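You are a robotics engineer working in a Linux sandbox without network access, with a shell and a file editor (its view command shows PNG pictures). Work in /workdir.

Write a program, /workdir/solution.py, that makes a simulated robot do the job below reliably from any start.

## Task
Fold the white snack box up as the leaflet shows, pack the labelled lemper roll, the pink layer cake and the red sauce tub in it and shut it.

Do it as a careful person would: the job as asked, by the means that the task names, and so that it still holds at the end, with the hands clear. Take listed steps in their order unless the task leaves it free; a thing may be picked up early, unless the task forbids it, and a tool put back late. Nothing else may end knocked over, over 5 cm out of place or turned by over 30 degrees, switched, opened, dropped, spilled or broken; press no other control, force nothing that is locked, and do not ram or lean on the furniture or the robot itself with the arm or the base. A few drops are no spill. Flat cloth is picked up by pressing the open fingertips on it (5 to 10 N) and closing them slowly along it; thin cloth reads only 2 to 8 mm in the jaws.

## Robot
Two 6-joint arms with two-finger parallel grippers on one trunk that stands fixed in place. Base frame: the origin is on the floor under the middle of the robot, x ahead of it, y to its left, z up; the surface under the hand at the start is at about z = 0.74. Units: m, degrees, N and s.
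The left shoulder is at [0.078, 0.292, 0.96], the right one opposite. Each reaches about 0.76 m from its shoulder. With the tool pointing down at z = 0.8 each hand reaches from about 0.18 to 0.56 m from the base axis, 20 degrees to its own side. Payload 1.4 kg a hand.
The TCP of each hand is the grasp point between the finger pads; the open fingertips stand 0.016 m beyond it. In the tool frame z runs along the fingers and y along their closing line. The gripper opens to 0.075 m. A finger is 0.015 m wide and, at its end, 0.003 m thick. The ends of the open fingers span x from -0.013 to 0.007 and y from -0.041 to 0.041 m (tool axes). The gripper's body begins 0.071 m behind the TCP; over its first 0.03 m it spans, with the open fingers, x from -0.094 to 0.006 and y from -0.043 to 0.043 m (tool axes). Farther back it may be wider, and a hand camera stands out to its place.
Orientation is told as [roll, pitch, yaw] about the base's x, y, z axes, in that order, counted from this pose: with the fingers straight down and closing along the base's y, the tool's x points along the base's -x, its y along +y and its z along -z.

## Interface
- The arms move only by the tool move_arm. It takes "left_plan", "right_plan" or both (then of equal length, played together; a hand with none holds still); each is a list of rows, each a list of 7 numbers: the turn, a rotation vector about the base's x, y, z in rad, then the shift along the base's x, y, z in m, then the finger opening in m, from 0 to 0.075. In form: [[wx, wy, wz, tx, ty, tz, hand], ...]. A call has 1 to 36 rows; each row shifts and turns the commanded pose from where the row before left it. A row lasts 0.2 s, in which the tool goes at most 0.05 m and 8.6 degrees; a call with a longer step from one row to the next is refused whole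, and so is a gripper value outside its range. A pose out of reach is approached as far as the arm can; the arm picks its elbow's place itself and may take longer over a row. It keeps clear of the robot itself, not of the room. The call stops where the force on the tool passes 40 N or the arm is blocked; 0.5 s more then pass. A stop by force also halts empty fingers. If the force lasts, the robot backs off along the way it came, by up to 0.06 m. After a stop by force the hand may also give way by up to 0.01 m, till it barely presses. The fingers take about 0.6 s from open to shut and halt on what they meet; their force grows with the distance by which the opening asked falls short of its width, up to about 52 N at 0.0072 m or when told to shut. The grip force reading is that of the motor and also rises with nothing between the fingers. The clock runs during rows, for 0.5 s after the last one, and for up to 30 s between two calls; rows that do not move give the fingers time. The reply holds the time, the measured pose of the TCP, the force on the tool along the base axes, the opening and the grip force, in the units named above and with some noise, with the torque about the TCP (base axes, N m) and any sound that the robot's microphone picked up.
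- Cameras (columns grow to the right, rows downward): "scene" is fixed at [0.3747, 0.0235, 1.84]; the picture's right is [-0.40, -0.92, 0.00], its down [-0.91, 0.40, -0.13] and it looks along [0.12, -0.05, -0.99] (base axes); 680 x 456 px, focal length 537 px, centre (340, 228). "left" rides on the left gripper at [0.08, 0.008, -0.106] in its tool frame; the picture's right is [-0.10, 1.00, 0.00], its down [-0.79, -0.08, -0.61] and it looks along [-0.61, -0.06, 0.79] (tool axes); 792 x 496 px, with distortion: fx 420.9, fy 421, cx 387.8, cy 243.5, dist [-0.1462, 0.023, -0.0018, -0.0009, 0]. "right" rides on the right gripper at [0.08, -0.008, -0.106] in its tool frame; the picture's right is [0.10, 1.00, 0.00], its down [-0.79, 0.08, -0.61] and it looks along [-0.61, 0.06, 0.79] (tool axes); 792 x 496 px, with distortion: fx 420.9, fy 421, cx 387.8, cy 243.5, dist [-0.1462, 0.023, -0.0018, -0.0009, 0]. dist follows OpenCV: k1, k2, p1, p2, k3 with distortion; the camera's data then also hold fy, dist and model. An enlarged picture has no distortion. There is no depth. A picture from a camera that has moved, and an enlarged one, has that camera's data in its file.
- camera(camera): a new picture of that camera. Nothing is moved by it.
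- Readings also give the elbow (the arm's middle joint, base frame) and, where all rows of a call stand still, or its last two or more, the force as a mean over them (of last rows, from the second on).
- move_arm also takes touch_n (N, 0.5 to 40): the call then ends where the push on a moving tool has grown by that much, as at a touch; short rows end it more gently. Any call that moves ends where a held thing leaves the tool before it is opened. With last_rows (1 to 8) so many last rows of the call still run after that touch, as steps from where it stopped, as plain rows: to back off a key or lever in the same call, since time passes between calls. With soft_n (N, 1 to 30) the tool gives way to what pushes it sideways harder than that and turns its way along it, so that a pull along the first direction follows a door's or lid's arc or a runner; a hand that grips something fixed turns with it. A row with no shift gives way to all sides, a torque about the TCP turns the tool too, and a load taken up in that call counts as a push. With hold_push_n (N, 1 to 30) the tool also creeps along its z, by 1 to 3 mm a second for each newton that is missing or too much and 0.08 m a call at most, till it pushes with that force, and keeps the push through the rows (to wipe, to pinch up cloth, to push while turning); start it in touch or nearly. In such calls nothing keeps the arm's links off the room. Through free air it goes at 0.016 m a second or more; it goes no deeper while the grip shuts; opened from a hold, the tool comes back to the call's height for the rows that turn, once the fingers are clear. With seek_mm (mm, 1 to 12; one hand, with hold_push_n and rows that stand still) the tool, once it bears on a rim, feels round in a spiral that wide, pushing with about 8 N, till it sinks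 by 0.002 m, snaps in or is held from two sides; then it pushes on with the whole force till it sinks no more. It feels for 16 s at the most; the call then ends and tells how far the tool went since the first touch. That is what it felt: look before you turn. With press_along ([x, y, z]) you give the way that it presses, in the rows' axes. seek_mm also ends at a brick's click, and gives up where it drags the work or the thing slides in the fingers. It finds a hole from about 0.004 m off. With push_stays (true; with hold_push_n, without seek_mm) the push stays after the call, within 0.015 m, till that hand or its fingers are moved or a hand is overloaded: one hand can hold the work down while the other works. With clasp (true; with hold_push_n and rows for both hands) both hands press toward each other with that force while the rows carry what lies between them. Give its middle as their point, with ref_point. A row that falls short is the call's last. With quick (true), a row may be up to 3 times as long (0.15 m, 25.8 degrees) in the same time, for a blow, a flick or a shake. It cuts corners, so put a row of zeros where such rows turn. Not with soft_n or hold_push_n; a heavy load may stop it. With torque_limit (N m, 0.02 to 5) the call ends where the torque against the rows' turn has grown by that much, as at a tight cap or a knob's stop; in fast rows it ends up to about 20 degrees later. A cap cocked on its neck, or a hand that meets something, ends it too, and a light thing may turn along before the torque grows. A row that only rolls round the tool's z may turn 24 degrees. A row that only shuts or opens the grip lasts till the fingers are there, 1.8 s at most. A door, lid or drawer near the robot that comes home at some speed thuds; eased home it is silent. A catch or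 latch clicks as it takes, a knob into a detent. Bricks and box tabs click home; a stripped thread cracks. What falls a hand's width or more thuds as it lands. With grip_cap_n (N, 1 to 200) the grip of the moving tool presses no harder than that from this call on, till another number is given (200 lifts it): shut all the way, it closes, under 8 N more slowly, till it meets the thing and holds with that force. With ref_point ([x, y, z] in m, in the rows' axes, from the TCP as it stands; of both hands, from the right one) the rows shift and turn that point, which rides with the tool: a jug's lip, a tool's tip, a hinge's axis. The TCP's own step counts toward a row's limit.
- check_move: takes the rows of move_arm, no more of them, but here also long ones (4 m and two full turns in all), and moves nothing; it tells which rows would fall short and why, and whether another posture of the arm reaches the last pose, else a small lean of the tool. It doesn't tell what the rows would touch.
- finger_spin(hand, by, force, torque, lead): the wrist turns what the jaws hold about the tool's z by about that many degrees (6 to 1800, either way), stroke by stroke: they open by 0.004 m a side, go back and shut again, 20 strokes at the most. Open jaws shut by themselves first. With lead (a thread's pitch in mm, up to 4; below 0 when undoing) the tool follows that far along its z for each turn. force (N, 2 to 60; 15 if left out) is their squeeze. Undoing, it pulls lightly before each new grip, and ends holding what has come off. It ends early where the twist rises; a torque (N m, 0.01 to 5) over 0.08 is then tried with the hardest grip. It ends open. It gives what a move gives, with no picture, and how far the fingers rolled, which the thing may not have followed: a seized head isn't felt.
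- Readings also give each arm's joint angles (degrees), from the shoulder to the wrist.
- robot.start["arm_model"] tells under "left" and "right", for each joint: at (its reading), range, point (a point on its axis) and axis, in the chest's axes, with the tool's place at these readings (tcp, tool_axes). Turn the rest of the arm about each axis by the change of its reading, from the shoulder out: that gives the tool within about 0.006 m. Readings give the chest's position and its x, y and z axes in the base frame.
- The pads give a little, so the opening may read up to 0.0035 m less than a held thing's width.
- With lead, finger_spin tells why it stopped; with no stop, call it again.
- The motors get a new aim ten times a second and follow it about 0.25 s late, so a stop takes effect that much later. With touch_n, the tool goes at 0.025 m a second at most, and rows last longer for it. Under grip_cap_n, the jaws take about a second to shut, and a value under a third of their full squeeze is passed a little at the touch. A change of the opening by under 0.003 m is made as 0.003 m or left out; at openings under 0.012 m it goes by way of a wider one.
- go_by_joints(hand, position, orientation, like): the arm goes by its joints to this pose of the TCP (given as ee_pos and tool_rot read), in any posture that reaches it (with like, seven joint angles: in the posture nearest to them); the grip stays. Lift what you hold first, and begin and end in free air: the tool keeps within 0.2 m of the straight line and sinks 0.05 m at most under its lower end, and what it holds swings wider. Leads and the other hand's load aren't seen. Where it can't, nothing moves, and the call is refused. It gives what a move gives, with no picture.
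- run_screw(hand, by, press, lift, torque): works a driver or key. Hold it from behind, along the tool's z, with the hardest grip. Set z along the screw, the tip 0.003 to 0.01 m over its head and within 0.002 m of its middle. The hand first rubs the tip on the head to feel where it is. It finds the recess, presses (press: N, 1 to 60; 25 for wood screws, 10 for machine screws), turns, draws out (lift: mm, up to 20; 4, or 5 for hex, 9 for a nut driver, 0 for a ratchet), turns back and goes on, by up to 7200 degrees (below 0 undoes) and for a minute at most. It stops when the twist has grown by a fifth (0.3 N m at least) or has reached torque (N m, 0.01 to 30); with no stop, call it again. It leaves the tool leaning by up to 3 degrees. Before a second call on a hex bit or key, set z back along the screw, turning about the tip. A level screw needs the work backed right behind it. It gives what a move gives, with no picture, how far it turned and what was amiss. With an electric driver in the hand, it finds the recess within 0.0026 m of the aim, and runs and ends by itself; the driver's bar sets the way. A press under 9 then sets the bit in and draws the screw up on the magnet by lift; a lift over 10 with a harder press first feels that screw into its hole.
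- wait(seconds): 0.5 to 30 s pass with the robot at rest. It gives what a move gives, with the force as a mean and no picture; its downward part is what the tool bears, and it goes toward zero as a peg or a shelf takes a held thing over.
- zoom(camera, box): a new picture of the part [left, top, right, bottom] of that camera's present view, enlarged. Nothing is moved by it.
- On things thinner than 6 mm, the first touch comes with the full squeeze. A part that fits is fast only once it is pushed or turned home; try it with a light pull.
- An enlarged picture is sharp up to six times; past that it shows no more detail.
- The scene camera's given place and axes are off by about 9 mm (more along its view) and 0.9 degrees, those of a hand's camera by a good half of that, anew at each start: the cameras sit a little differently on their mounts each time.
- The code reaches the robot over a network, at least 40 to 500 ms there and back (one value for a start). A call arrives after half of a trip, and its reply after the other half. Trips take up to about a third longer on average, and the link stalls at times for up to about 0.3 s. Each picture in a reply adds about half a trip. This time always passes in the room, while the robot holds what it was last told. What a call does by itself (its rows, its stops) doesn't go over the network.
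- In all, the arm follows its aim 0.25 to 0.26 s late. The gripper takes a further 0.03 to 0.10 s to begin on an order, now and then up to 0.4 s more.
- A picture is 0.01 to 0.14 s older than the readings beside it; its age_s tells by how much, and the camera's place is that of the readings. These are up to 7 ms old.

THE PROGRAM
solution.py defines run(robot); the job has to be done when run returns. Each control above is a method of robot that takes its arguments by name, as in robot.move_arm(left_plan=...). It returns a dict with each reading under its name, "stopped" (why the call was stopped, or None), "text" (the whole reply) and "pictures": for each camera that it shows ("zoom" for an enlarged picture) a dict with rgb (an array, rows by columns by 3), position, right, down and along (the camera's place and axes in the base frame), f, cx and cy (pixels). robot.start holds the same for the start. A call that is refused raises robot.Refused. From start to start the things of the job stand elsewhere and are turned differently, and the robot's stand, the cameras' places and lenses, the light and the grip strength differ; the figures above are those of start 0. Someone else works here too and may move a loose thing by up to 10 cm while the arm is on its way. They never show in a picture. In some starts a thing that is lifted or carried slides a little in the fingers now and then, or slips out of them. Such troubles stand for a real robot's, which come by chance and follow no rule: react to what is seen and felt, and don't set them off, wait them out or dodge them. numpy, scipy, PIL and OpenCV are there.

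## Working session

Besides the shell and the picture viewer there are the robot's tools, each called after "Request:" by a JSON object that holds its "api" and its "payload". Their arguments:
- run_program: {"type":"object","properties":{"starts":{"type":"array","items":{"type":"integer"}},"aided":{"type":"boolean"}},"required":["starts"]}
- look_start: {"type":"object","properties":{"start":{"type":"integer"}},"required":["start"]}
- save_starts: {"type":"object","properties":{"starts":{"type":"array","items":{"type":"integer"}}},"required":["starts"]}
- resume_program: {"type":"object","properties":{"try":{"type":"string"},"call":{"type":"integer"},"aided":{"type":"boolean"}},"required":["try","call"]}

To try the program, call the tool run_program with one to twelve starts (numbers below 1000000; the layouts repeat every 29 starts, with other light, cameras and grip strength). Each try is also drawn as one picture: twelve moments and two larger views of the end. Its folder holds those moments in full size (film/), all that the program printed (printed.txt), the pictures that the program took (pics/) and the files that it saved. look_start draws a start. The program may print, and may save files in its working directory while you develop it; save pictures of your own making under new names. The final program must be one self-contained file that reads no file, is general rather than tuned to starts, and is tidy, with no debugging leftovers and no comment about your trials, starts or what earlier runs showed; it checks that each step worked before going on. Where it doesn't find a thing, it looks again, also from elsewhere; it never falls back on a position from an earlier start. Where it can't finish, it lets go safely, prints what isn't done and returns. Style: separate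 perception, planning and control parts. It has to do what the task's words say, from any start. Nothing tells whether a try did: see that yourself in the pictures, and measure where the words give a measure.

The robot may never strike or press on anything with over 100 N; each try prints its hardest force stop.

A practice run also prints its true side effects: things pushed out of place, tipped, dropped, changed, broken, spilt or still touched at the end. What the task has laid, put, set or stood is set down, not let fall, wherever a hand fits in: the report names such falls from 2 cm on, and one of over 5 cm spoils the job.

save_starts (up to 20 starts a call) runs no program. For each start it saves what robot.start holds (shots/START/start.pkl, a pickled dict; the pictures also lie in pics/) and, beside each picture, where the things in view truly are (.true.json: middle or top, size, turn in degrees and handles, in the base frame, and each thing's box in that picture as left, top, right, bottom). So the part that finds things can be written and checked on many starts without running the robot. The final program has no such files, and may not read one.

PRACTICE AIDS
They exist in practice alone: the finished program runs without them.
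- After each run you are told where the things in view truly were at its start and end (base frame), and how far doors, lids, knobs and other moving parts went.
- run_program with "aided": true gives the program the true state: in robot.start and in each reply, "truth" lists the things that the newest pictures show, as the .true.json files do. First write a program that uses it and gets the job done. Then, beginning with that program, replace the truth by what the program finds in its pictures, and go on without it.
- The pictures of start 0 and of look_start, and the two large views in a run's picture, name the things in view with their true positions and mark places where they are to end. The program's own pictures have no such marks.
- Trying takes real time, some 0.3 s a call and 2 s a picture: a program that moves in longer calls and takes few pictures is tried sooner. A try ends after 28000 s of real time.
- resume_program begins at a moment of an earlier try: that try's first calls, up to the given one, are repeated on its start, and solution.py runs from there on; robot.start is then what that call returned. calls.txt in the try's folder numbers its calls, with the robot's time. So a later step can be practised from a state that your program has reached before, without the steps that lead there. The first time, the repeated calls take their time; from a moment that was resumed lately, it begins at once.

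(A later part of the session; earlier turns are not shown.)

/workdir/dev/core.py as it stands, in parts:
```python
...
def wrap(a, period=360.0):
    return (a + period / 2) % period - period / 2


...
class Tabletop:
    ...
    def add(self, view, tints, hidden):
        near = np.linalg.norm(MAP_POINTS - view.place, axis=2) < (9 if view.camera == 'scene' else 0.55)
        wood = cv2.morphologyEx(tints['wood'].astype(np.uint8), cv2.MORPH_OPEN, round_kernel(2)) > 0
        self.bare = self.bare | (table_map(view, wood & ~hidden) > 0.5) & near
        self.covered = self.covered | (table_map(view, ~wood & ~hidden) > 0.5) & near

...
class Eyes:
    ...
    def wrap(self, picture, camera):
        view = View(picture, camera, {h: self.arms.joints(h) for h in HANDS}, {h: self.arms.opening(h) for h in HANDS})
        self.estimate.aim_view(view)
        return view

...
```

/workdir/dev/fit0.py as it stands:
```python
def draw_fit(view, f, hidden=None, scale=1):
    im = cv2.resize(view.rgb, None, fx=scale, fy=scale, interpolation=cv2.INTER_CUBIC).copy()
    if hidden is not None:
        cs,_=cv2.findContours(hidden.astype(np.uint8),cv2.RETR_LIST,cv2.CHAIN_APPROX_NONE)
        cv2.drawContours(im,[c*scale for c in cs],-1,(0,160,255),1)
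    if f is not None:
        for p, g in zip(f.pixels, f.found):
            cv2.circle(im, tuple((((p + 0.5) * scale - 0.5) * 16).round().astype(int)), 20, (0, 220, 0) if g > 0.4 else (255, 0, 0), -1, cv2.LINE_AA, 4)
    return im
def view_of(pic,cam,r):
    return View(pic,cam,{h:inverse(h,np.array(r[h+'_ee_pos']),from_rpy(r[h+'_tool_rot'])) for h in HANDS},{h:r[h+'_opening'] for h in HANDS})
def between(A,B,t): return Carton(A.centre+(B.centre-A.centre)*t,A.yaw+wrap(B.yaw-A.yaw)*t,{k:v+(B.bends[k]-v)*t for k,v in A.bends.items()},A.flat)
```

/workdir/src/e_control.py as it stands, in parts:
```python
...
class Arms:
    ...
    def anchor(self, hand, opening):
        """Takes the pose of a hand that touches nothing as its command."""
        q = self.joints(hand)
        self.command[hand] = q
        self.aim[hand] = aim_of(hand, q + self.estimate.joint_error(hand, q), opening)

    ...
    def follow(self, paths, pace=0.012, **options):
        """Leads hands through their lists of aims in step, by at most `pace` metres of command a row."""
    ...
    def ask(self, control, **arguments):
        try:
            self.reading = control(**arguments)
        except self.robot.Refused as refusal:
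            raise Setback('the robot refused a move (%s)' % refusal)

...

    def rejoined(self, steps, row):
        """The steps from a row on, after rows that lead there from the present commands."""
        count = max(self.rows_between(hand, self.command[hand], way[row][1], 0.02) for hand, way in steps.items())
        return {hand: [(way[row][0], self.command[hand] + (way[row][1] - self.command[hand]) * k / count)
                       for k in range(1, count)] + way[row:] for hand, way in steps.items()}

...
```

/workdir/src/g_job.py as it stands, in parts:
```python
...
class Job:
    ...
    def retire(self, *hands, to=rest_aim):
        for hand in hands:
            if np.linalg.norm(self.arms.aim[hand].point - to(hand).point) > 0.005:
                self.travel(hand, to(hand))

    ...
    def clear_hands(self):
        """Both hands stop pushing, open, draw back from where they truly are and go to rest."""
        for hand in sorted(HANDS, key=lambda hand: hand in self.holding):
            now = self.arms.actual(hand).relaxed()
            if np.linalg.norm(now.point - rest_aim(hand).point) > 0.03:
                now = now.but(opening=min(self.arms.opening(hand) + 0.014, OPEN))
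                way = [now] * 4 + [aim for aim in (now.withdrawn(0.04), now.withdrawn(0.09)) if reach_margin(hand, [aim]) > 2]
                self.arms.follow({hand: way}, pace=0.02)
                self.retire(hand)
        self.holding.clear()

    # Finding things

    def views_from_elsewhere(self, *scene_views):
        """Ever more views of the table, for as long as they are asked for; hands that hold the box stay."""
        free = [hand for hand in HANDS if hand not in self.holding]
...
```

```bash
cd /workdir && sed -n 118,255p src/g_job.py; cat dev/H.py
```

```text
        """Makes sure that the box, which no hand holds, has stayed in its place."""
        planned = self.carton
        self.estimate.doubt_place(0.003, 1)
        if not (self.eyes.refine(self.eyes.box_view(), least=0.42) and self.carton.near(planned, 0.007, 3)):
            raise Setback('the box is not where it was')

    def check_bend(self, crease, least, most):
        """Measures a crease; one that the view doesn't show is taken to be as expected."""
        angle = self.eyes.measure_bend(self.eyes.box_view(), crease, 0, most)
        self.note('measured %s %s' % (crease, angle))
        if angle is not None and angle < least:
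            raise Setback('a panel has sprung back to %.0f degrees' % angle)

    def find_snacks(self, snacks):
        """Looks round each snack's last place, then all over the table."""
        def area(x, y, half):
            return lambda: self.eyes.close_up(vec(x, y, TABLE) + cuboid((-half, half), (-half, half), (0,)))

        areas = [area(*self.loose[snack.name].foot[:2], 0.13) for snack in snacks if snack.name in self.loose]
        best = {snack.name: (None, 0.3) for snack in snacks}
        for view in self.views_from_elsewhere(*areas, *(area(0.46, y, 0.25) for y in (0.22, -0.38, -0.05))):
            for snack in snacks:
                best[snack.name] = max(best[snack.name], self.eyes.spot(view, snack.at(TABLE * Z, 0)), key=lambda pair: pair[1])
            if min(score for _, score in best.values()) > 0.55:
                break
        for name, (snack, _) in best.items():
            if snack is None:
                raise Setback('the %s is not to be seen' % name)
            self.loose[name] = snack
        self.note('snacks %s' % [float(round(score, 2)) for _, score in best.values()])

    def calibrate(self, count):
        """Each hand's camera looks at the flat blank, which shows where the hand truly is."""
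        views = []
        for hand in HANDS:
            for aim in plan_survey(hand, self.carton)[:count]:
                self.travel(hand, aim)
                view = self.eyes.view(hand)
                if self.estimate.mount_spread(hand) > 0.002:
                    self.estimate.learn_mount(view)
                views += [view] if self.eyes.refine(view, WIDE_SEARCH) else []
            self.retire(hand)
        return views

    def survey(self):
        first = [self.eyes.wrap(self.robot.start['pictures'][hand], hand) for hand in HANDS]
        for view in first:
            self.estimate.learn_mount(view)
        self.arms.swing({hand: [rest_aim(hand)] for hand in HANDS})
        views = [self.eyes.scene, self.find_box(range(0, 360, 6))] + self.calibrate(3)
        self.eyes.map_table(views + [self.eyes.view(hand) for hand in HANDS])
        side = 1 if cosd(self.carton.yaw) < 0 else -1
        self.bench = Bench(side, self.tabletop.overrun(Bench(side, 0).flat))
        self.find_snacks(SNACKS)

    # Moving the snacks

    def pick(self, snack, grip):
        """Comes down on a snack in steps, looking again before each, and gives it as it was gripped."""
        hand, arms = grip.hand, self.arms
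        self.travel(hand, grip.approach(snack)[0])
        for step, tolerance in ((1, 0.03), (2, 0.012)):
            seen, score = self.eyes.spot(self.eyes.view(hand), snack)
            twist = 0 if seen is None or snack.round else wrap(seen.yaw - snack.yaw, 180)
            self.note('seen %.2f' % score)
            if score < 0.4 or np.linalg.norm(seen.foot - snack.foot) > tolerance or abs(twist) > 25:
                raise Setback('the %s is not where it was' % snack.name)
            snack = self.loose[snack.name] = snack.at(seen.foot, snack.yaw + twist)
            arms.follow({hand: [grip.approach(snack)[step]]})
        arms.follow({hand: [grip.aim(snack, 0.014)]})
        arms.follow({hand: [grip.aim(snack, -OPEN)] * 5}, grip_cap_n=snack.squeeze)
        self.note('gripped')
        self.check_grip(snack, grip)
        return snack

    def has(self, snack, grip):
        return -0.009 < self.arms.opening(grip.hand) - grip.width(snack) < 0.012

    def check_grip(self, snack, grip):
        if not self.has(snack, grip):
            raise Setback('the %s is not in the fingers' % snack.name)

    def carry(self, grip, stations):
        aims = [aim.but(opening=0.0) for _, aim in grip.carry(stations)]
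        self.arms.follow({grip.hand: aims}, pace=0.015, holding=True)
        self.check_grip(stations[0], grip)

    def set_down(self, grip):
        hand = grip.hand
        self.arms.follow({hand: [self.arms.aim[hand].but(force=-1.5 * Z)]}, holding=True)
        self.note('set down')
        self.let_go(hand, self.arms.opening(hand) + 0.009, HOVER, 0)

    def put_back(self, grip, stations):
        """After a setback a snack that is still in the fingers goes back the way it came."""
        if self.has(stations[0], grip):
            way, now = grip.carry(stations), self.arms.actual(grip.hand).relaxed()
            reached = int(np.argmin([np.linalg.norm(aim.point - now.point) for _, aim in way]))
            self.arms.aim[grip.hand] = now
            self.carry(grip, [snack for snack, _ in way[reached::-1]] + stations[:1])
            self.set_down(grip)

    def move(self, grip, stations, check=None):
        """Picks a snack and takes it through its stations; `check` is called before the last four."""
        stations = [self.pick(stations[0], grip)] + stations[1:]
        try:
            if check:
                self.carry(grip, stations[:-4])
                check()
            self.carry(grip, stations[-5:])
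        except Setback:
            self.note('trouble')
            self.put_back(grip, stations)
            raise
        self.set_down(grip)

    def park(self, name):
        """Moves a snack that is in the way, or that could not be packed as it stands."""
        self.find_snacks([self.loose[name]])
        snack, obstacles = self.loose[name], self.obstacles(but=name)
        swept = swept_points(self.carton, self.bench, self.tabletop)
        if crowding(snack.foot, swept, []) > 0.008 or not any(packing_grips(snack, obstacles)):
            self.move_aside(snack, swept)

    def move_aside(self, snack, swept):
        others = [other for other in self.loose.values() if other is not snack]
        plan = plan_parking(snack, others, swept, self.tabletop, self.obstacles(but=snack.name))
        if plan is None:
            raise Setback('the %s cannot be moved aside' % snack.name)
        self.move(*plan)
        self.loose[snack.name] = plan[1][-1]

    def make_room(self):
        for snack in SNACKS:
            self.persist(self.park, snack.name)

    def lies_in_box(self, snack):
        """Whether the scene camera shows a snack within the walls; if so it counts as packed."""
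"""harness for experiments on the simulator"""
import pickle,sys,time
from core import *
import core
from PIL import Image
np.set_printoptions(precision=1,suppress=True,linewidth=200)
exec(open('/workdir/dev/fit0.py').read())
SHORT={'front wall':'front','back wall':'back','lid':'lid','tuck flap':'flap'}
for w,s in (('right',1),('left',-1)):
    for a,b in (('front ear',)*2,('back ear',)*2,('outer wall','outer'),('wall top','rim'),('inner wall','inner'),('lid wing','wing')): SHORT[w+' '+a]=(b,s)
def tag(k): return k if isinstance(k,str) else ''.join(w[0] for w in k[0].split())+'+-'[k[1]<0]
class Spy:
    def __init__(s,robot,n=0,start=None,true=None,box=None):
        s.r=robot; s.n=n; s.start=robot.start if start is None else start; s.true=true or {}; s.box=box; s.things={}; s.Refused=robot.Refused; s.log=[]; s.take(robot.start)
    def take(s,r):
        s.seen=set()
        for t in r.get('truth',()):
            if 'now' in t: s.true[SHORT[t['name'][16:]]]=t['now']; s.seen.add(SHORT[t['name'][16:]])
            elif t['name']=='white snack box': s.box=t
            else: s.things[t['name']]=t
    def __getattr__(s,name):
        def call(**k):
            s.n+=1; r=getattr(s.r,name)(**k); s.take(r)
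            if 'left_ee_pos' in r:
                s.time=r['time_s']
                for l in r['text'].split('\n'):
                    if not l.startswith(('left_','right_','chest','time','stops so far','left joints','right joints')): print('  NOTE',s.n,l[:200])
            return r
        return call
    def angles(s,*keys): return ' '.join('%s=%.1f%s'%(tag(k),s.true[k],'' if k in s.seen else '?') for k in (keys or CREASES) if k in s.true and (keys or abs(s.true[k])>0.7))
    def place(s): return 'box %s yaw %s tilt %s'%((np.array(s.box['centre'])*1e3).round().astype(int),s.box['yaw'],s.box['tilt']) if s.box else ''
class Lab:
    def __init__(s,robot,mark=None):
        if mark:
            m=pickle.load(open(f'/workdir/marks/{mark}.pkl','rb')); s.spy=Spy(robot,m['n'],m['start'],m['true'],m['box']); s.E=m['E']; vars(s.E).setdefault('flat','base'); s.extra=m['extra']
            s.J=Job(s.spy); s.A=s.J.arms; s.I=s.J.eyes; s.J.estimate=s.A.estimate=s.I.estimate=s.E; vars(s.A).update(m['A']); vars(s.J).update(m.get('J',{}))
        else:
            s.spy=Spy(robot); s.J=Job(s.spy); s.E=s.J.estimate; s.A=s.J.arms; s.I=s.J.eyes; s.extra={}
        s.k=0; s.keys=(); s.last={}; s.J.note=s.note
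    def mark(s,name):
        pickle.dump(dict(n=s.spy.n,start=s.spy.start,true=s.spy.true,box=s.spy.box,E=s.E,extra=s.extra,J={k:v for k,v in vars(s.J).items() if k not in('robot','estimate','arms','eyes','note')},A={k:v for k,v in vars(s.A).items() if k not in('robot','estimate')}),open(f'/workdir/marks/{name}.pkl','wb')); print('MARK',name,s.spy.n)
    def show(s,text='',*keys,hands=HANDS):
        C=s.E.carton(); out=''
        for h in hands:
            a=s.A.actual(h); out+=' %s %s F%s'%(h[0],C.local(a.point),a.force@C.axes)
        print('#%d %s%s | %s'%(s.spy.n,text,out,s.spy.angles(*keys)))
    def note(s,text):
        ch=[k for k in CREASES if k in s.spy.true and abs(s.spy.true[k]-s.last.get(k,0))>0.6]; s.last.update({k:s.spy.true[k] for k in ch}); C=s.E.carton(); out=''
        for h in HANDS:
            a=s.A.actual(h); p=C.local(a.point)
            if np.abs(p).max()<260: out+=' %s(%d,%d,%d)F(%.0f,%.0f,%.0f)o%.0f'%(h[0],*p.round(),*(a.force@C.axes),s.A.opening(h)*1e3)
        b=s.spy.box; e='' if not b else ' box d(%.0f,%.0f,%.0f)%s'%(*C.local(np.array(b['centre']))[:2],wrap(b['yaw']-C.yaw),' tilt%d'%b['tilt'] if b['tilt'] else '')
        print('#%d %s%s%s | %s'%(s.spy.n,text,out,e,s.spy.angles(*ch) if ch else ''))
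    def cheat(s,spread=0.7):
        for k,v in s.spy.true.items(): s.E.expect_bend(k,v,spread)
    def keep(s,view,fit=None):
        s.k+=1; Image.fromarray(draw_fit(view,fit,s.E.robot_cover(view))).save('fit%02d.png'%s.k)
    def report(s):
        C=s.E.carton(); print('   est',(C.centre[:2]*1e3),round(C.yaw,1),s.spy.place(),'|',' '.join('%s=%.1f'%(tag(k),v) for k,v in C.bends.items() if abs(v)>0.7))
    def expect(s,C):
        s.E.flat=C.flat; s.E.expect_place(C.centre,C.yaw,0.01,2)
        for k,v in C.bends.items(): s.E.expect_bend(k,v,2)
        return C
    def sync(s,C=None):
        """true bends, place by the camera"""
        s.I.view('scene'); s.cheat(); 
        if s.spy.box: s.E.expect_place(np.array(s.spy.box['centre']),s.spy.box['yaw'],0.01,2)
        v=s.I.close_up(carton_points(s.E.carton())); s.cheat(); f=s.I.refine(v,least=0.3); s.keep(v,f); print('   fit',f and round(f.score,2),end=''); s.report(); return s.E.carton()

def frame(C,head,lean,roll):
    d=lambda a:C.axes@vec(cosd(a),sind(a),0)
    z=pointing(d(head),lean); R=turn(np.cross(-Z,z)/max(np.linalg.norm(np.cross(-Z,z)),1e-9),lean)
    return tool_frame(z,x=R@d(roll))
```

```bash
cd /workdir && python3 - <<'E'
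import re
p='src/g_job.py'; s=open(p).read()
s=s.replace("self.eyes.wrap(self.robot.start['pictures'][hand], hand)","self.eyes.wrap(self.eyes.robot.start['pictures'][hand], hand)")
s=s.replace("""                self.arms.follow({hand: way}, pace=0.02)
                self.retire(hand)
        self.holding.clear()
""","""                try:
                    self.arms.follow({hand: way}, pace=0.02)
                    self.retire(hand)
                except Setback:
                    self.arms.escape(hand, now.opening)
                    self.retire(hand)
        self.holding.clear()
""")
open(p,'w').write(s)
p='src/e_control.py'; s=open(p).read()
s=s.replace("""    def rejoined(self""","""    def escape(self, hand, opening):
        \"\"\"Opens the fingers and lifts the hand straight up, wherever it is.\"\"\"
        rows = [[0, 0, 0, 0, 0, rise, opening] for rise in [0] * 3 + [0.02] * 6]
        self.ask(self.robot.move_arm, **{hand + '_plan': rows})
        self.anchor(hand, opening)
        self.adrift.add(hand)

    def rejoined(self""")
open(p,'w').write(s)
E
python3 tools/build.py && cat solution.py && cat src/d_plan.py
```

```text
import sys,os; sys.path.insert(0,'/workdir/dev')
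from R import *
def run(robot):
    main(robot)


# ----------------------------------------------------------------------------
# Planning: poses, reach and clearance
# ----------------------------------------------------------------------------
class Setback(Exception):
    """A step that didn't go as planned; it may be tried again."""


OPEN = 0.075
HAND_AT = {-1: 'left', 1: 'right'}
TIP = vec(-1.5, 0, 16) * MM
PLATE = vec(12, 0, -66) * MM


class Aim:
    """A pose for a hand: the tool point `offset` lies at `point` and pushes with `force` and `moment`."""

    def __init__(self, point, axes, opening, offset=TIP, force=0 * Z, moment=0 * Z):
        self.point, self.axes, self.opening = point, axes, opening
        self.offset, self.force, self.moment = offset, force, moment

    def but(self, **changes):
        return Aim(**{**vars(self), **changes})

    def shifted(self, shift):
        return self.but(point=self.point + shift)

    def turned(self, centre, axis, degrees):
        R = turn(axis, degrees)
        return self.but(point=centre + R @ (self.point - centre), axes=R @ self.axes)

    def relaxed(self):
        return self.but(force=0 * Z, moment=0 * Z)

    def withdrawn(self, distance):
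        return self.relaxed().shifted(-distance * self.axes[:, 2])

    def towards(self, other, share):
        mixed = {k: v + share * (vars(other)[k] - v) for k, v in vars(self).items()}
        return Aim(**{**mixed, 'axes': exp_rot(share * log_rot(other.axes @ self.axes.T)) @ self.axes})

    def joints(self, hand):
        return inverse(hand, self.point - self.axes @ self.offset, self.axes)

    def torques(self, hand, q):
        return jacobian(hand, q).T @ np.r_[self.force, self.moment + np.cross(self.axes @ self.offset, self.force)]

    def command(self, hand, q):
        """The joint angles to ask for, so that the soft joints stand at q and give the force."""
        if not (self.force.any() or self.moment.any()):
            return q
        return q + self.torques(hand, q) * (1 / JOINT_STIFFNESS + JOINT_GIVE)


def aim_of(hand, q, opening):
    p, R = forward(hand, q)
    return Aim(p + R @ TIP, R, opening)


def pad(opening, side):
    """The end of one finger's pad in the tool frame; side is the sign of that finger's y."""
    return TIP + Y * side * opening / 2


def pointing(heading, lean):
    """The direction that is `lean` degrees from straight down toward a level heading."""
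    return unit(heading) * sind(lean) - Z * cosd(lean)


def reach_margin(hand, aims):
    """The least joint margin over some aims and over the commands that their forces take."""
    margins = []
    for aim in aims:
        q = aim.joints(hand)
        margins += [joint_margin(q)] + ([] if q is None else [joint_margin(aim.command(hand, q))])
    return min(margins)


def trunk_margin(hand, q, opening):
    """How far the hand and wrist stay ahead of the space that the robot keeps for its own trunk."""
    corners = np.vstack(robot_pieces(hand, q, opening)[:-2])
    return np.min(corners[corners[:, 2] < 1.03, 0], initial=1.0) - 0.18


def feasible(hand, aims, obstacles=None, clearance=0.003):
    if reach_margin(hand, aims) < 5:
        return False
    poses = [(aim, aim.joints(hand)) for aim in aims]
    return (all(trunk_margin(hand, aim.command(hand, q), aim.opening) > 0 for aim, q in poses) and
            (obstacles is None or all(room(hand, q, aim.opening, obstacles, clearance) >= clearance for aim, q in poses)))


def gap(pieces, points, beyond=0.06):
    """How near convex pieces come to points; anything farther than `beyond` counts as that far."""
    least = beyond
    for corners in pieces:
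        near = points[((points > corners.min(0) - least) & (points < corners.max(0) + least)).all(1)]
        if len(near):
            planes = ConvexHull(corners).equations
            least = min(least, (near @ planes[:, :3].T + planes[:, 3]).max(1).min())
    return least


def rest_aim(hand):
    return Aim(vec(0.27, 0.40 * SIDE[hand], 0.93), TOOL_DOWN, OPEN)


def lookout_aim(hand):
    return Aim(vec(0.34, 0.15 * SIDE[hand], 0.95), tool_frame(pointing(X, 10), x=turn(Z, 20 * SIDE[hand]) @ -X), OPEN)


def room(hand, q, opening, obstacles, beyond=0.06):
    """How far an arm stays from the table and from some points."""
    pieces = robot_pieces(hand, q, opening)
    return min(gap(pieces, obstacles, beyond), np.vstack(pieces)[:, 2].min() - TABLE)


def outward(hand, point):
    return unit(level(point - SHOULDER[hand]))


def plan_travel(hand, start, goal, obstacles, wanted=0.02):
    """The aims of a way through free air: the first one that keeps clear, else the clearest."""
    def raised(aim, height):
        options = [aim.shifted(height * Z - back * outward(hand, aim.point))
                   for back in (0, 0.04, 0.08, 0.12)]
        return [a for a in options if reach_margin(hand, [a]) > 3][:1]

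    def clearance(way):
        joints = [aim.joints(hand) for aim in [start] + way]
        opening = max(start.opening, goal.opening)
        ends = [room(hand, q, opening, obstacles) for q in (joints[0], joints[-1])]
        least = wanted
        for a, b in zip(joints, joints[1:]):
            for share in np.linspace(0, 1, 2 + int(abs(b - a).max() / 0.12))[1:]:
                q = a + (b - a) * share
                allowed = [end + 0.03 * abs(q - e).max() - 0.003 for end, e in zip(ends, (joints[0], joints[-1]))]
                least = min(least, room(hand, q, opening, obstacles) + wanted - min(wanted, *allowed))
        return least

    start, goal = start.relaxed(), goal.relaxed()
    if reach_margin(hand, [start, goal]) < 0:
        raise Setback('a pose is out of reach of the %s hand' % hand)
    ways = [[]] + [raised(start, a) * (a > 0) + middle + raised(goal, b) * (b > 0)
                   for middle in ([], [rest_aim(hand)])
                   for a, b in ((0, 0.06), (0.06, 0), (0.06, 0.06), (0, 0.14), (0.14, 0), (0.14, 0.14), (0.24, 0.24))]
    best = (-np.inf, [])
    for way in ways:
        best = max(best, (clearance(way + [goal]), way + [goal]), key=lambda pair: pair[0])
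        if best[0] >= wanted:
            break
    return best[1]


def plan_survey(hand, carton):
    """Poses from which a hand's camera sees the flat blank, as unlike each other as may be."""
    s = SIDE[hand]
    middle = vec(np.clip(carton.centre[0], 0.40, 0.46), s * np.clip(s * carton.centre[1], -0.08, 0.2), TABLE)
    aims = [Aim(middle + vec(dx, dy * s, z), tool_frame(pointing(heading, lean), x=turn(Z, roll * s) @ -X), OPEN)
            for dx, dy, z, heading, lean, roll in ((-0.07, 0.04, 0.12, X, 0, 0), (-0.02, 0.10, 0.09, -s * Y, 20, -60),
                                                   (-0.02, 0.02, 0.07, X, 25, 20), (-0.04, -0.02, 0.08, -s * Y, 15, -10),
                                                   (0.0, 0.12, 0.10, -s * Y, 5, -100))]
    return [aim for aim in aims if feasible(hand, [aim])]


# ----------------------------------------------------------------------------
# Planning: strokes that fold the card
# ----------------------------------------------------------------------------
WORK_PLACE = Carton((0.43, 0.0), 270)


class Bench:
    """The places at which the box is worked on. On side 1 the flat blank has its lid to the robot's right;
    side -1 is the mirror image. `setback` brings the unfolded box nearer to the robot."""

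    def __init__(self, side, setback):
        self.side = side
        self.flat = self.place(0.45 - setback, 0.0, 180)
        self.tipped = self.place(0.47 - min(setback, 0.025), 0.15, 148).lying_on('back')
        self.level = self.place(0.44 - min(setback, 0.055), 0.03, 160)
        self.turned = self.place(0.44 - min(setback, 0.02), 0.05, 243)

    def place(self, x, y, yaw):
        return Carton((x, y * self.side), 90 + self.side * (yaw - 90))


def back_wall_hold(carton, side):
    """The open fingertips keep the back wall flat on the table."""
    heading = turn(Z, 7 * side) @ -carton.axes[:, 1]
    return Aim(carton.at(30 * side, 88, 3), tool_frame(pointing(heading, 20), x=heading), OPEN, force=-20 * Z)


def plan_raising(carton, side, squeeze):
    """The end of one pad bears on the front wall's cut edge and raises the base by friction."""
    push, opening = carton.axes[:, 1], 0.03
    axes = tool_frame(pointing(push, 15), x=side * carton.axes[:, 0])
    aims = []
    for t in (0, 7, 14, 22, 30, 38, 46, 54, 62):
        tipped = carton.lying_on('back').bent({'back': t})
        force = vec(0, np.interp(t, (30, 60), (squeeze, squeeze - 2)), np.interp(t, (0, 14, 30, 60), (0, 2.2, 2.3, 1.9)))
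        aims.append(Aim(tipped.on('front', 35 * side, -126, 0), axes, opening, front_pad(carton, axes, opening),
                        tipped.frames()['base'][0] @ force))
    return aims


def front_grip(carton, side, y=-74, opening=0.0, tilt=0.0):
    """The hand that raised the base has the front wall, beside the notch."""
    return pinch(carton, 'front', -40 * side, y, 25 * side, side, opening, tilt)


def plan_leading(side, start, end, count, press, pivot=61.5):
    """The hand on the front wall leads the box from one state to another and presses its line y = pivot on the table."""
    aims = []
    for share in np.linspace(0, 1, count + 1)[1:]:
        carton = start.towards(end, share)
        aim = front_grip(carton, side)
        aims.append(aim.but(force=-press * Z, moment=np.cross(carton.at(0, pivot) - aim.point, -press * Z)))
    return aims


def plan_overfolding(carton, bench):
    """The base is slid aside and laid far over toward the lid, for a wall springs back by almost half."""
    start, end = bench.tipped.bent({'back': 60}), bench.tipped.bent({'back': 148})
    return plan_leading(bench.side, carton.bent({'back': 45}), start, 3, 1) + plan_leading(bench.side, start, end, 6, 5)


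def plan_front_wall(bench):
    """The base comes down on the table again, and the front wall is bent past upright."""
    side, level = bench.side, bench.level.lying_on('back').bent({'back': 45})
    halfway = bench.tipped.towards(level, 0.45).bent({'back': 85})
    return (plan_leading(side, bench.tipped.bent({'back': 148}), halfway, 3, 0.5) + plan_leading(side, halfway, level, 2, 0)
            + plan_leading(side, bench.level, bench.level.bent({'front': 45}), 1, 4, 40)
            + plan_leading(side, bench.level.bent({'front': 45}), bench.level.bent({'front': 118}), 4, 3, 40))


def plan_turning(bench):
    upright = {'front': 90}
    return (plan_leading(bench.side, bench.level.bent({'front': 118}), bench.level.bent(upright), 2, 2, 0)
            + plan_leading(bench.side, bench.level.bent(upright), bench.turned.bent(upright), 6, 0.5, -61.5))


def plan_counter(hold, aims, grip_of_table=0.15):
    """The holding hand's aims: it takes that part of the other hand's level force which the table doesn't."""
    out = []
    for aim in aims:
        size = np.linalg.norm(level(aim.force)) + 1e-9
        out.append(hold.but(force=hold.force - level(aim.force) * max(1 + grip_of_table * hold.force[2] / size, 0)))
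    return out


def pinch(carton, name, x, y, slant, camera, opening=0.0, tilt=0.0):
    """Fingertips on a panel's point (x, y), pointing at its crease, slanted in its plane and tilted out of it."""
    R, panel = carton.frames()[name][0], PANELS[name]
    side = X if panel.away[1] else Y
    along = R @ turn(panel.axis, tilt) @ (-panel.away * cosd(slant) - side * sind(slant))
    return Aim(carton.on(name, x, y), tool_frame(along, x=camera * (R @ side)), opening)


def leaning(carton, side, inward, forward, roll=0.0):
    """Tool axes for a hand that comes from one side and from the front; unrolled, its camera is at the front."""
    along = carton.axes @ vec(-side * np.tan(np.radians(inward)), np.tan(np.radians(forward)), -1)
    return tool_frame(along, x=carton.axes @ vec(side * sind(roll), -cosd(roll), 0))


FINGER_RIBS = np.vstack([np.linspace(FINGER[0][i], FINGER[0][j], 38) for i, j in ((0, 4), (2, 5), (1, 6), (3, 7))]) * MM


def touch(carton, name, x, y, axes, force, opening=0.0, offset=TIP):
    """The finger that `offset` is on, or both, lie against a panel's outer face, the tip over its point (x, y), and push."""
    R, t = carton.frames()[name]
    aim = Aim(carton.on(name, x, y, 0), axes, opening, offset, force * R[:, 2])
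    ribs = np.vstack([(FINGER_RIBS + Y * opening / 2) * vec(1, s, 1) for s in (1, -1) if s * offset[1] >= 0])
    ribs = ((ribs - offset) @ axes.T + aim.point - t) @ R / MM
    hull = PANELS[name].hull.astype(np.float32)
    depth = max([0] + [z for u, v, z in ribs if cv2.pointPolygonTest(hull, (float(u), float(v)), False) >= 0])
    return aim.shifted(-depth * MM * R[:, 2])


def front_pad(carton, axes, opening):
    return pad(opening, -np.sign(axes[:, 1] @ carton.axes[:, 1]))


def with_run_out(aims, before, after, back):
    """A stroke with a way in, a second's rest at its end and a way out."""
    end = aims[-1].relaxed()
    return [aims[0].relaxed().shifted(before)] + aims + aims[-1:] * 5 + [end, end.shifted(after), end.shifted(after).withdrawn(back)]


def plan_front_ear(carton, side):
    """An ear springs back by almost half, so it is pushed round till it lies on its wall."""
    ear, back = ('front ear', side), carton.axes[:, 1]
    aims = [touch(carton.bent({ear: t}), ear, side * 127, -89.5, leaning(carton, side, 30, 15), 3.3)
            for t in (0, 30, 60, 90, 120, 150, 174)]
    return with_run_out(aims, -0.012 * back, 0.01 * back, 0.08)


def plan_back_ear(carton, side):
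    """The back wall is not held: it follows the finger forward and then backward."""
    ear, back = ('back ear', side), carton.axes[:, 1]
    stations = ((0, carton.bends['back'], 46, 28), (20, 85, 46, 30), (55, 88, 44, 34), (90, 85, 40, 40),
                (120, 78, 37, 40), (145, 70, 34, 41), (170, 62, 32, 42))
    aims = [touch(carton.bent({ear: t, 'back': wall}), ear, side * 133, 83.5, leaning(carton, side, inward, forward, -21), 2.8)
            for t, wall, inward, forward in stations]
    return with_run_out(aims, 0.008 * back, -0.01 * back, 0.08)


def plan_righting(carton, side):
    """A push from behind on the lid's wing sets the back wall upright."""
    aims = [touch(carton.bent({'back': t}), ('wing', side), side * 122, 178, leaning(carton, side, 55, 22, -20), force)
            for t, force in ((38, 0), (55, 0.4), (70, 0.7), (82, 1.0), (92, 1.5))]
    out = side * carton.axes[:, 0]
    return [aims[0].shifted(0.05 * out)] + aims + [aims[3].relaxed()] + [aims[2].relaxed().shifted(d * out) for d in (0.02, 0.05)]


def plan_side_wall(carton, side):
    """The leading finger, hooked under the free edge, raises the outer wall and lays the inner wall over level."""
    stations = ((14, 0, 48, 8, 48, 0, 1.0, 0.8), (25, 0, 47, 10, 45, 0, 1.9, 1.2), (42, 0, 43, 15, 42, 0, 1.9, 0.6),
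                (65, 0, 35, 22, 42, 0, 1.9, 0), (90, 0, 22, 28, 44, 0, 2.5, 0), (90, 30, 12, 31, 46, 0, 4.5, 0),
                (90, 60, 5, 31, 44, 0.036, 4.5, -0.5), (90, 88, 0, 31, 40, 0.072, 4.5, -1.2))
< truncated lines 325-389 >
....012, 1.4, 5.4), (92, 70, 0.03, 1.9, 5.4),
                                          (108, 66, 0.03, 2.6, 5.2)):
        axes = grip(pitch).axes
        aims.append(Aim(carton.bent({'flap': t, 'lid': 6}).on('flap', side * 45, 288, 0), axes, opening,
                        pad(opening, np.sign(axes[2, 1])), carton.axes @ vec(0, back, -down)))
    return aims


def plan_wing(carton, side):
    """The front finger takes the wing round, low down, where that hardly bends the lid; then wing and lid are squeezed."""
    wing, axes = ('wing', side), leaning(carton, side, 52, 0, -90)
    aims = [touch(carton.bent({wing: t}), wing, side * 124, 171, axes, 4.8, opening, front_pad(carton, axes, opening))
            for t, opening in ((0, 0.064), (30, 0.064), (60, 0.064), (90, 0.064), (115, 0.06), (138, 0.04))]
    leave = [aims[5].relaxed(), aims[4].relaxed(), aims[3].withdrawn(0.01), aims[3].withdrawn(0.06)]
    shut = Aim(carton.on('lid', side * 52, 171, 3), axes, 0.0)
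    return [aims[0].relaxed().shifted(0.012 * carton.axes[:, 1])] + aims + [shut] * 10 + leave


FORK = 0.037


def plan_fork_entry(carton, side, lead):
    """The front fingertip takes the flap down, square to it, and follows the lid as that gives and comes back;
    the other comes to lie behind the lid. A forward force of `lead` makes up for the joints' friction."""
    axes, aims, rest = leaning(carton, side, 55, 0, 90), [], carton.bends['flap']
    for share, opening, ahead in ((0, 0.068, 0.5), (0.25, 0.068, 1), (0.5, 0.066, 1), (0.75, 0.06, 0.5), (1, 0.052, 0)):
        angle, push = rest + share * (114 - rest), 0.3 + 5.5 * share
        bent = carton.bent({'flap': angle, 'lid': carton.bends['lid'] + push * (46 + 119.5 * cosd(angle)) / 22 + 3 * share})
        corner = front_pad(carton, axes, opening) + 6.5 * MM * X
        aims.append(Aim(bent.on('flap', side * 25, 291, 0), axes, opening, corner,
                        push * bent.normal('flap') - ahead * lead * carton.axes[:, 1]))
    return [aims[0].relaxed().shifted(-0.02 * carton.normal('flap'))] + aims + [lid_fork(carton, side, carton.bends['lid'] + 4)]


def lid_fork(carton, side, angle):
    """The fingertips are astride the flap's crease, and press so steeply that the table's friction holds the box."""
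    bent = carton.bent({'lid': angle, 'flap': np.interp(angle, (20, 62), (127, 117))})
    axes = leaning(carton, side, np.interp(angle, (5, 60), (52, 32)), np.interp(angle, (5, 60), (0, 22)), 90)
    across = -np.sign(axes[:, 1] @ carton.axes[:, 1]) * axes[:, 1] * FORK / 2
    faces = np.array([bent.normal('lid'), bent.normal('flap'), carton.axes[:, 0]])
    touched = [bent.on('lid', 0, 246, 0) + across, bent.on('flap', 0, 246, 0) - across, carton.at(side * 25, 0)]
    middle = np.linalg.solve(faces, (faces * touched).sum(1))
    push = carton.axes @ pointing(-Y, np.interp(angle, (0, 12, 65), (0, 10, 4)))
    lever = np.cross(middle - bent.on('lid', 0, 126.5), push) @ carton.axes[:, 0]
    force = np.interp(angle - carton.bends['lid'], (0, 12), (4.0, 0.28 / max(lever, 0.05)))
    return Aim(middle, axes, FORK, vec(5, 0, 16) * MM, force * push)


def plan_shutting(carton, side, start):
    """The front finger lets the flap go and passes over the front wall; the rear one presses the lid home."""
    aims = []
    for t, forward, opening, press in ((start + 3, 6, 0.05, 3.0), (max(start + 6, 82), 2, 0.064, 3.5), (91, 2, 0.064, 8)):
        axes = leaning(carton, side, 32, forward, 90)
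        rear = (front_pad(carton, axes, opening) + 6.5 * MM * X) * vec(1, -1, 1)
        aims.append(Aim(carton.bent({'lid': t}).on('lid', side * 25, 210, 0), axes, opening, rear, -press * Z))
    return aims


# ----------------------------------------------------------------------------
# Planning: sliding the flat blank
# ----------------------------------------------------------------------------
FOLLOWS = 0.75  # the share of the fingertips' way that the blank goes along with
SLIDE_SPOTS = [(sx * x, y) for sx in (1, -1) for x, y in ((20, -95), (60, -102), (60, -35), (60, 35), (60, 95), (62, 152), (62, 218), (10, 230),
                                                          (45, 275), (130, -35), (130, 35), (205, -30), (205, 30), (114, 195))]


def blank_insets():
    """How far each point of the flat blank lies inside its outline; the base's middle is at (320, 320)."""
    mask = np.zeros((640, 640), np.uint8)
    for panel in PANELS.values():
        cv2.fillConvexPoly(mask, (panel.hull[:, ::-1] + 320).round().astype(np.int32), 1)
    return cv2.distanceTransform(cv2.morphologyEx(mask, cv2.MORPH_CLOSE, round_kernel(2)), cv2.DIST_L2, 5)


BLANK_INSETS = blank_insets()


def stays_on_blank(point, start, led):
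    """Whether a fingertip is still on the blank, which lags behind the place that it is led to."""
    places = [start.towards(led, share).local(point)[:2] for share in (FOLLOWS - 0.15, 1)]
    return all(BLANK_INSETS[tuple(np.clip(place + 320, 0, 639).astype(int))] > 10 for place in places)


def plan_slide_way(carton, goal, tabletop):
    """The places through which the blank goes to its goal, clear of what stands behind it."""
    count = int(max(abs(wrap(goal.yaw - carton.yaw)) / 8, np.linalg.norm(goal.centre - carton.centre) / 0.03)) + 1
    way = [carton.towards(goal, k / count) for k in range(1, count + 1)]
    return [carton] + [Carton(c.centre - tabletop.overrun(c) * X, c.yaw) for c in way]


def pressing_aims(hand, way, spot):
    """Shut fingertips press on a spot of the blank and pull it along against the table's friction."""
    points, aims = [carton.at(*spot, 3) for carton in way], []
    for before, point in zip(points[:1] + points, points):
        out = outward(hand, point)
        lean = np.interp((point - SHOULDER[hand]) @ out, (0.25, 0.42, 0.62), (-12, 0, 35))
        pull = (point - before) / max(np.linalg.norm(point - before), 0.005)
        aims.append(Aim(point, tool_frame(pointing(out, lean), x=-out), 0.0, force=2.3 * pull - 6 * Z))
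    return aims


def plan_slide(way, tabletop):
    """Both hands' aims for the longest stroke along the way; they must be far apart to turn the blank."""
    options = {hand: [] for hand in HANDS}
    for hand in HANDS:
        for spot in SLIDE_SPOTS:
            aims = pressing_aims(hand, way, spot)
            good = [tabletop.inset(a.point) > 0.02 and stays_on_blank(a.point, way[0], led) and feasible(hand, [a, a.withdrawn(0.03)])
                    for a, led in zip(aims, way)]
            options[hand].append(aims[:(good + [False]).index(False)])
    pairs = []
    for left in options['left']:
        for right in options['right']:
            spans = [a.point - b.point for a, b in zip(left, right)]
            count = ([np.linalg.norm(span) > 0.2 and span[1] > 0.14 for span in spans] + [False]).index(False)
            if count > 1:
                pairs.append((count, min(min(span[1] for span in spans[:count]), 0.3), left[:count], right[:count]))
    for _, _, left, right in sorted(pairs, key=lambda pair: pair[:2], reverse=True):
        if all(gap(robot_pieces('left', a.joints('left'), 0), piece_points(robot_pieces('right', b.joints('right'), 0))) > 0.04
               for a, b in zip(left, right)):
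            return {'left': left, 'right': right}
    raise Setback('the hands cannot both get at the blank')


def swept_points(carton, bench, tabletop):
    """Where the box and the hands will come near the table while it is brought to the bench and folded."""
    walls = {'front': 90, 'back': 60}
    legs = ((bench.flat.lying_on('back').bent({'back': 45}), bench.tipped.bent({'back': 60})),
            (bench.tipped.bent({'back': 60}), bench.tipped.bent({'back': 138})),
            (bench.level.bent(walls), bench.turned.bent(walls)), (bench.turned.bent(walls), WORK_PLACE.bent(walls)))
    states = plan_slide_way(carton, bench.flat, tabletop) + [a.towards(b, t) for a, b in legs for t in np.linspace(0, 1, 7)]
    points = [carton_points(state) for state in states]
    for side, hand in HAND_AT.items():
        under = plan_side_wall(WORK_PLACE.bent(walls), side)[0]
        for aim in plan_back_ear(WORK_PLACE.bent(walls), side)[:3] + [under, under.shifted(-0.035 * side * Y)]:
            points.append(piece_points(robot_pieces(hand, aim.joints(hand), aim.opening)[:8]))
    points = np.vstack(points)
    return points[points[:, 2] < TABLE + 0.042]


# ----------------------------------------------------------------------------
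# Planning: moving the snacks
# ----------------------------------------------------------------------------
GRASP = vec(-2, 0, 8) * MM
HOVER = 0.065
# Ways into the box that leave room for the hand: x, y, the hand's heading from the box's y, its lean and its tilt.
SLOTS = {'lemper roll': ((-50, 3, 4, 27, 6), (-48, 4, 10, 28, 0)),
         'layer cake': ((-1, 4, 8, 30, 0), (-1, 8, 8, 35, 0)),
         'sauce tub': ((49, 6, -19, 31, -3), (48, 4, 100, 7, -13))}


class Grip:
    """How a hand has a snack: its heading from the snack's length, its lean that way and its tilt across it."""

    def __init__(self, hand, heading, lean, tilt=0.0):
        self.hand, self.heading, self.lean, self.tilt = hand, heading, lean, tilt

    def width(self, snack):
        return snack.size[int(not snack.round and abs(sind(self.heading)) > 0.75)]

    def aim(self, snack, spare):
        """The aim on a snack, with the fingers `spare` wider than it."""
        ahead = turn(Z, snack.yaw + self.heading) @ Y
        axes = turn(ahead, self.tilt) @ tool_frame(pointing(ahead, self.lean), x=-ahead)
        height = 0.0165 + 0.03 * abs(sind(self.tilt))
        return Aim(snack.foot + height * Z, axes, float(np.clip(self.width(snack) + spare, 0, OPEN)), GRASP)

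    def approach(self, snack):
        aim = self.aim(snack, 0.036)
        return [aim.withdrawn(d) for d in (HOVER, HOVER / 2, 0)]

    def carry(self, stations):
        """Aims through places of the snack; the wrist turns the way that its range allows."""
        def roll(snack):
            return wrap(snack.yaw + self.heading + 90 - bearing(snack.foot - SHOULDER[self.hand]))

        aims = []
        for a, b in zip(stations, stations[1:]):
            count = 1 + int(max(np.linalg.norm(b.foot - a.foot) / 0.045, abs(roll(b) - roll(a)) / 25))
            for share in np.linspace(0, 1, count + 1)[1:]:
                foot = a.foot + share * (b.foot - a.foot)
                yaw = roll(a) + share * (roll(b) - roll(a)) + bearing(foot - SHOULDER[self.hand]) - 90 - self.heading
                aims.append((a.at(foot, yaw), self.aim(a.at(foot, yaw), 0)))
        return aims

    def can_carry(self, stations, obstacles):
        carried = self.carry(stations)
        return (feasible(self.hand, [aim for _, aim in carried], obstacles, 0.001) and
                all(gap([snack.placed(snack.body)], obstacles, 0.004) >= 0.004 for snack, _ in carried[:-1]))


def lifted(snack, height):
    return snack.at(vec(*snack.foot[:2], TABLE + height), snack.yaw)


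def hands_for(snack):
    return sorted(HANDS, key=lambda hand: np.linalg.norm(snack.foot - SHOULDER[hand]))


def packing_grips(snack, obstacles):
    """The grips on a snack that will also fit into the box, each with its slot."""
    for hand in hands_for(snack):
        for slot in SLOTS[snack.name]:
            handy = bearing(outward(hand, snack.foot)) - 90 - snack.yaw
            for heading in ([handy + d for d in (0, 30, -30, 60, -60, 90, -90)] if snack.round else (0, 180)):
                grip = Grip(hand, heading, *slot[3:])
                if feasible(hand, grip.approach(snack), obstacles):
                    yield grip, slot[:3]


def plan_packing(snack, carton, obstacles):
    """A grip and the snack's stations: low to the box, up, over its wall and down into the snack's slot."""
    for grip, (x, y, heading) in packing_grips(snack, obstacles):
        yaw = carton.yaw + heading - grip.heading
        end = [snack.at(carton.at(x, y - 20, 80), yaw), snack.at(carton.at(x, y - 8, 40), yaw), snack.at(carton.at(x, y, 3), yaw)]
        for beside in (snack.at(carton.at(-165 * SIDE[grip.hand], -25), yaw), snack):
            for height in (0.015, 0.048):
                stations = [snack, lifted(snack, height), lifted(beside, height), lifted(beside, 0.08)] + end
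                if grip.can_carry(stations, obstacles):
                    return grip, stations
    return None


def any_grips(snack, obstacles):
    """All grips that reach a snack, the squarest first."""
    headings = ([(h, 0) for h in range(0, 360, 30)] if snack.round else
                [(h + d, abs(d) / 15 + 3 * (h % 180 > 0)) for h in (0, 90, 180, 270) for d in (0, 15, -15, 30, -30)])
    grips = [(cost + abs(tilt) / 15 + abs(lean - 15) / 25 + rank, Grip(hand, heading, lean, tilt))
             for rank, hand in enumerate(hands_for(snack)) for heading, cost in headings
             for lean in (-30, -15, 0, 15, 28, 38, 46) for tilt in (0, 12, -12)]
    return (grip for _, grip in sorted(grips, key=lambda pair: pair[0]) if feasible(grip.hand, grip.approach(snack), obstacles))


def crowding(feet, swept, others):
    """How far places fall short of leaving room for the work and for fingers between the snacks."""
    short = np.maximum(0.05 - cKDTree(swept[:, :2]).query(feet[..., :2])[0], 0)
    return short + sum(np.maximum(0.095 - np.linalg.norm(feet - other.foot, axis=-1), 0) for other in others)


def plan_parking(snack, others, swept, tabletop, obstacles):
    """A grip and the stations that bring a snack to a free place, turned so that it can be packed from there."""
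    feet = MAP_POINTS[::4, ::4].reshape(-1, 3)
    known = tabletop.bare[tabletop.cells(feet)] | (np.linalg.norm(feet - snack.foot, axis=1) < 0.06)
    feet = feet[known & (tabletop.inset(feet) > 0.04) & (cKDTree(obstacles).query(feet)[0] > 0.045)]
    for grip in islice(any_grips(snack, obstacles), 12):
        out = np.linalg.norm(level(feet - SHOULDER[grip.hand]), axis=1)
        cost = (20 * crowding(feet, swept, others) + 0.3 * np.linalg.norm(feet - snack.foot, axis=1) + 2 * np.maximum(abs(out - 0.42) - 0.12, 0)
                + 3 * np.maximum(0.07 - tabletop.inset(feet), 0) + 99 * (out > 0.61))
        for foot in feet[np.argsort(cost)[:40]]:
            for twist in (0, 30, -30, 60, -60):
                yaw = bearing(foot - SHOULDER[grip.hand]) + twist * SIDE[grip.hand] - 90
                for parked in (snack.at(foot, yaw + flip) for flip in ([-grip.heading] if snack.round else (0, 180))):
                    if feasible(grip.hand, grip.approach(parked), obstacles) and next(packing_grips(parked, obstacles), None):
                        for height in (0.012, 0.045):
                            stations = [snack, lifted(snack, height), lifted(parked, height), parked]
                            if grip.can_carry(stations, obstacles):
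                                return grip, stations
    return None
```

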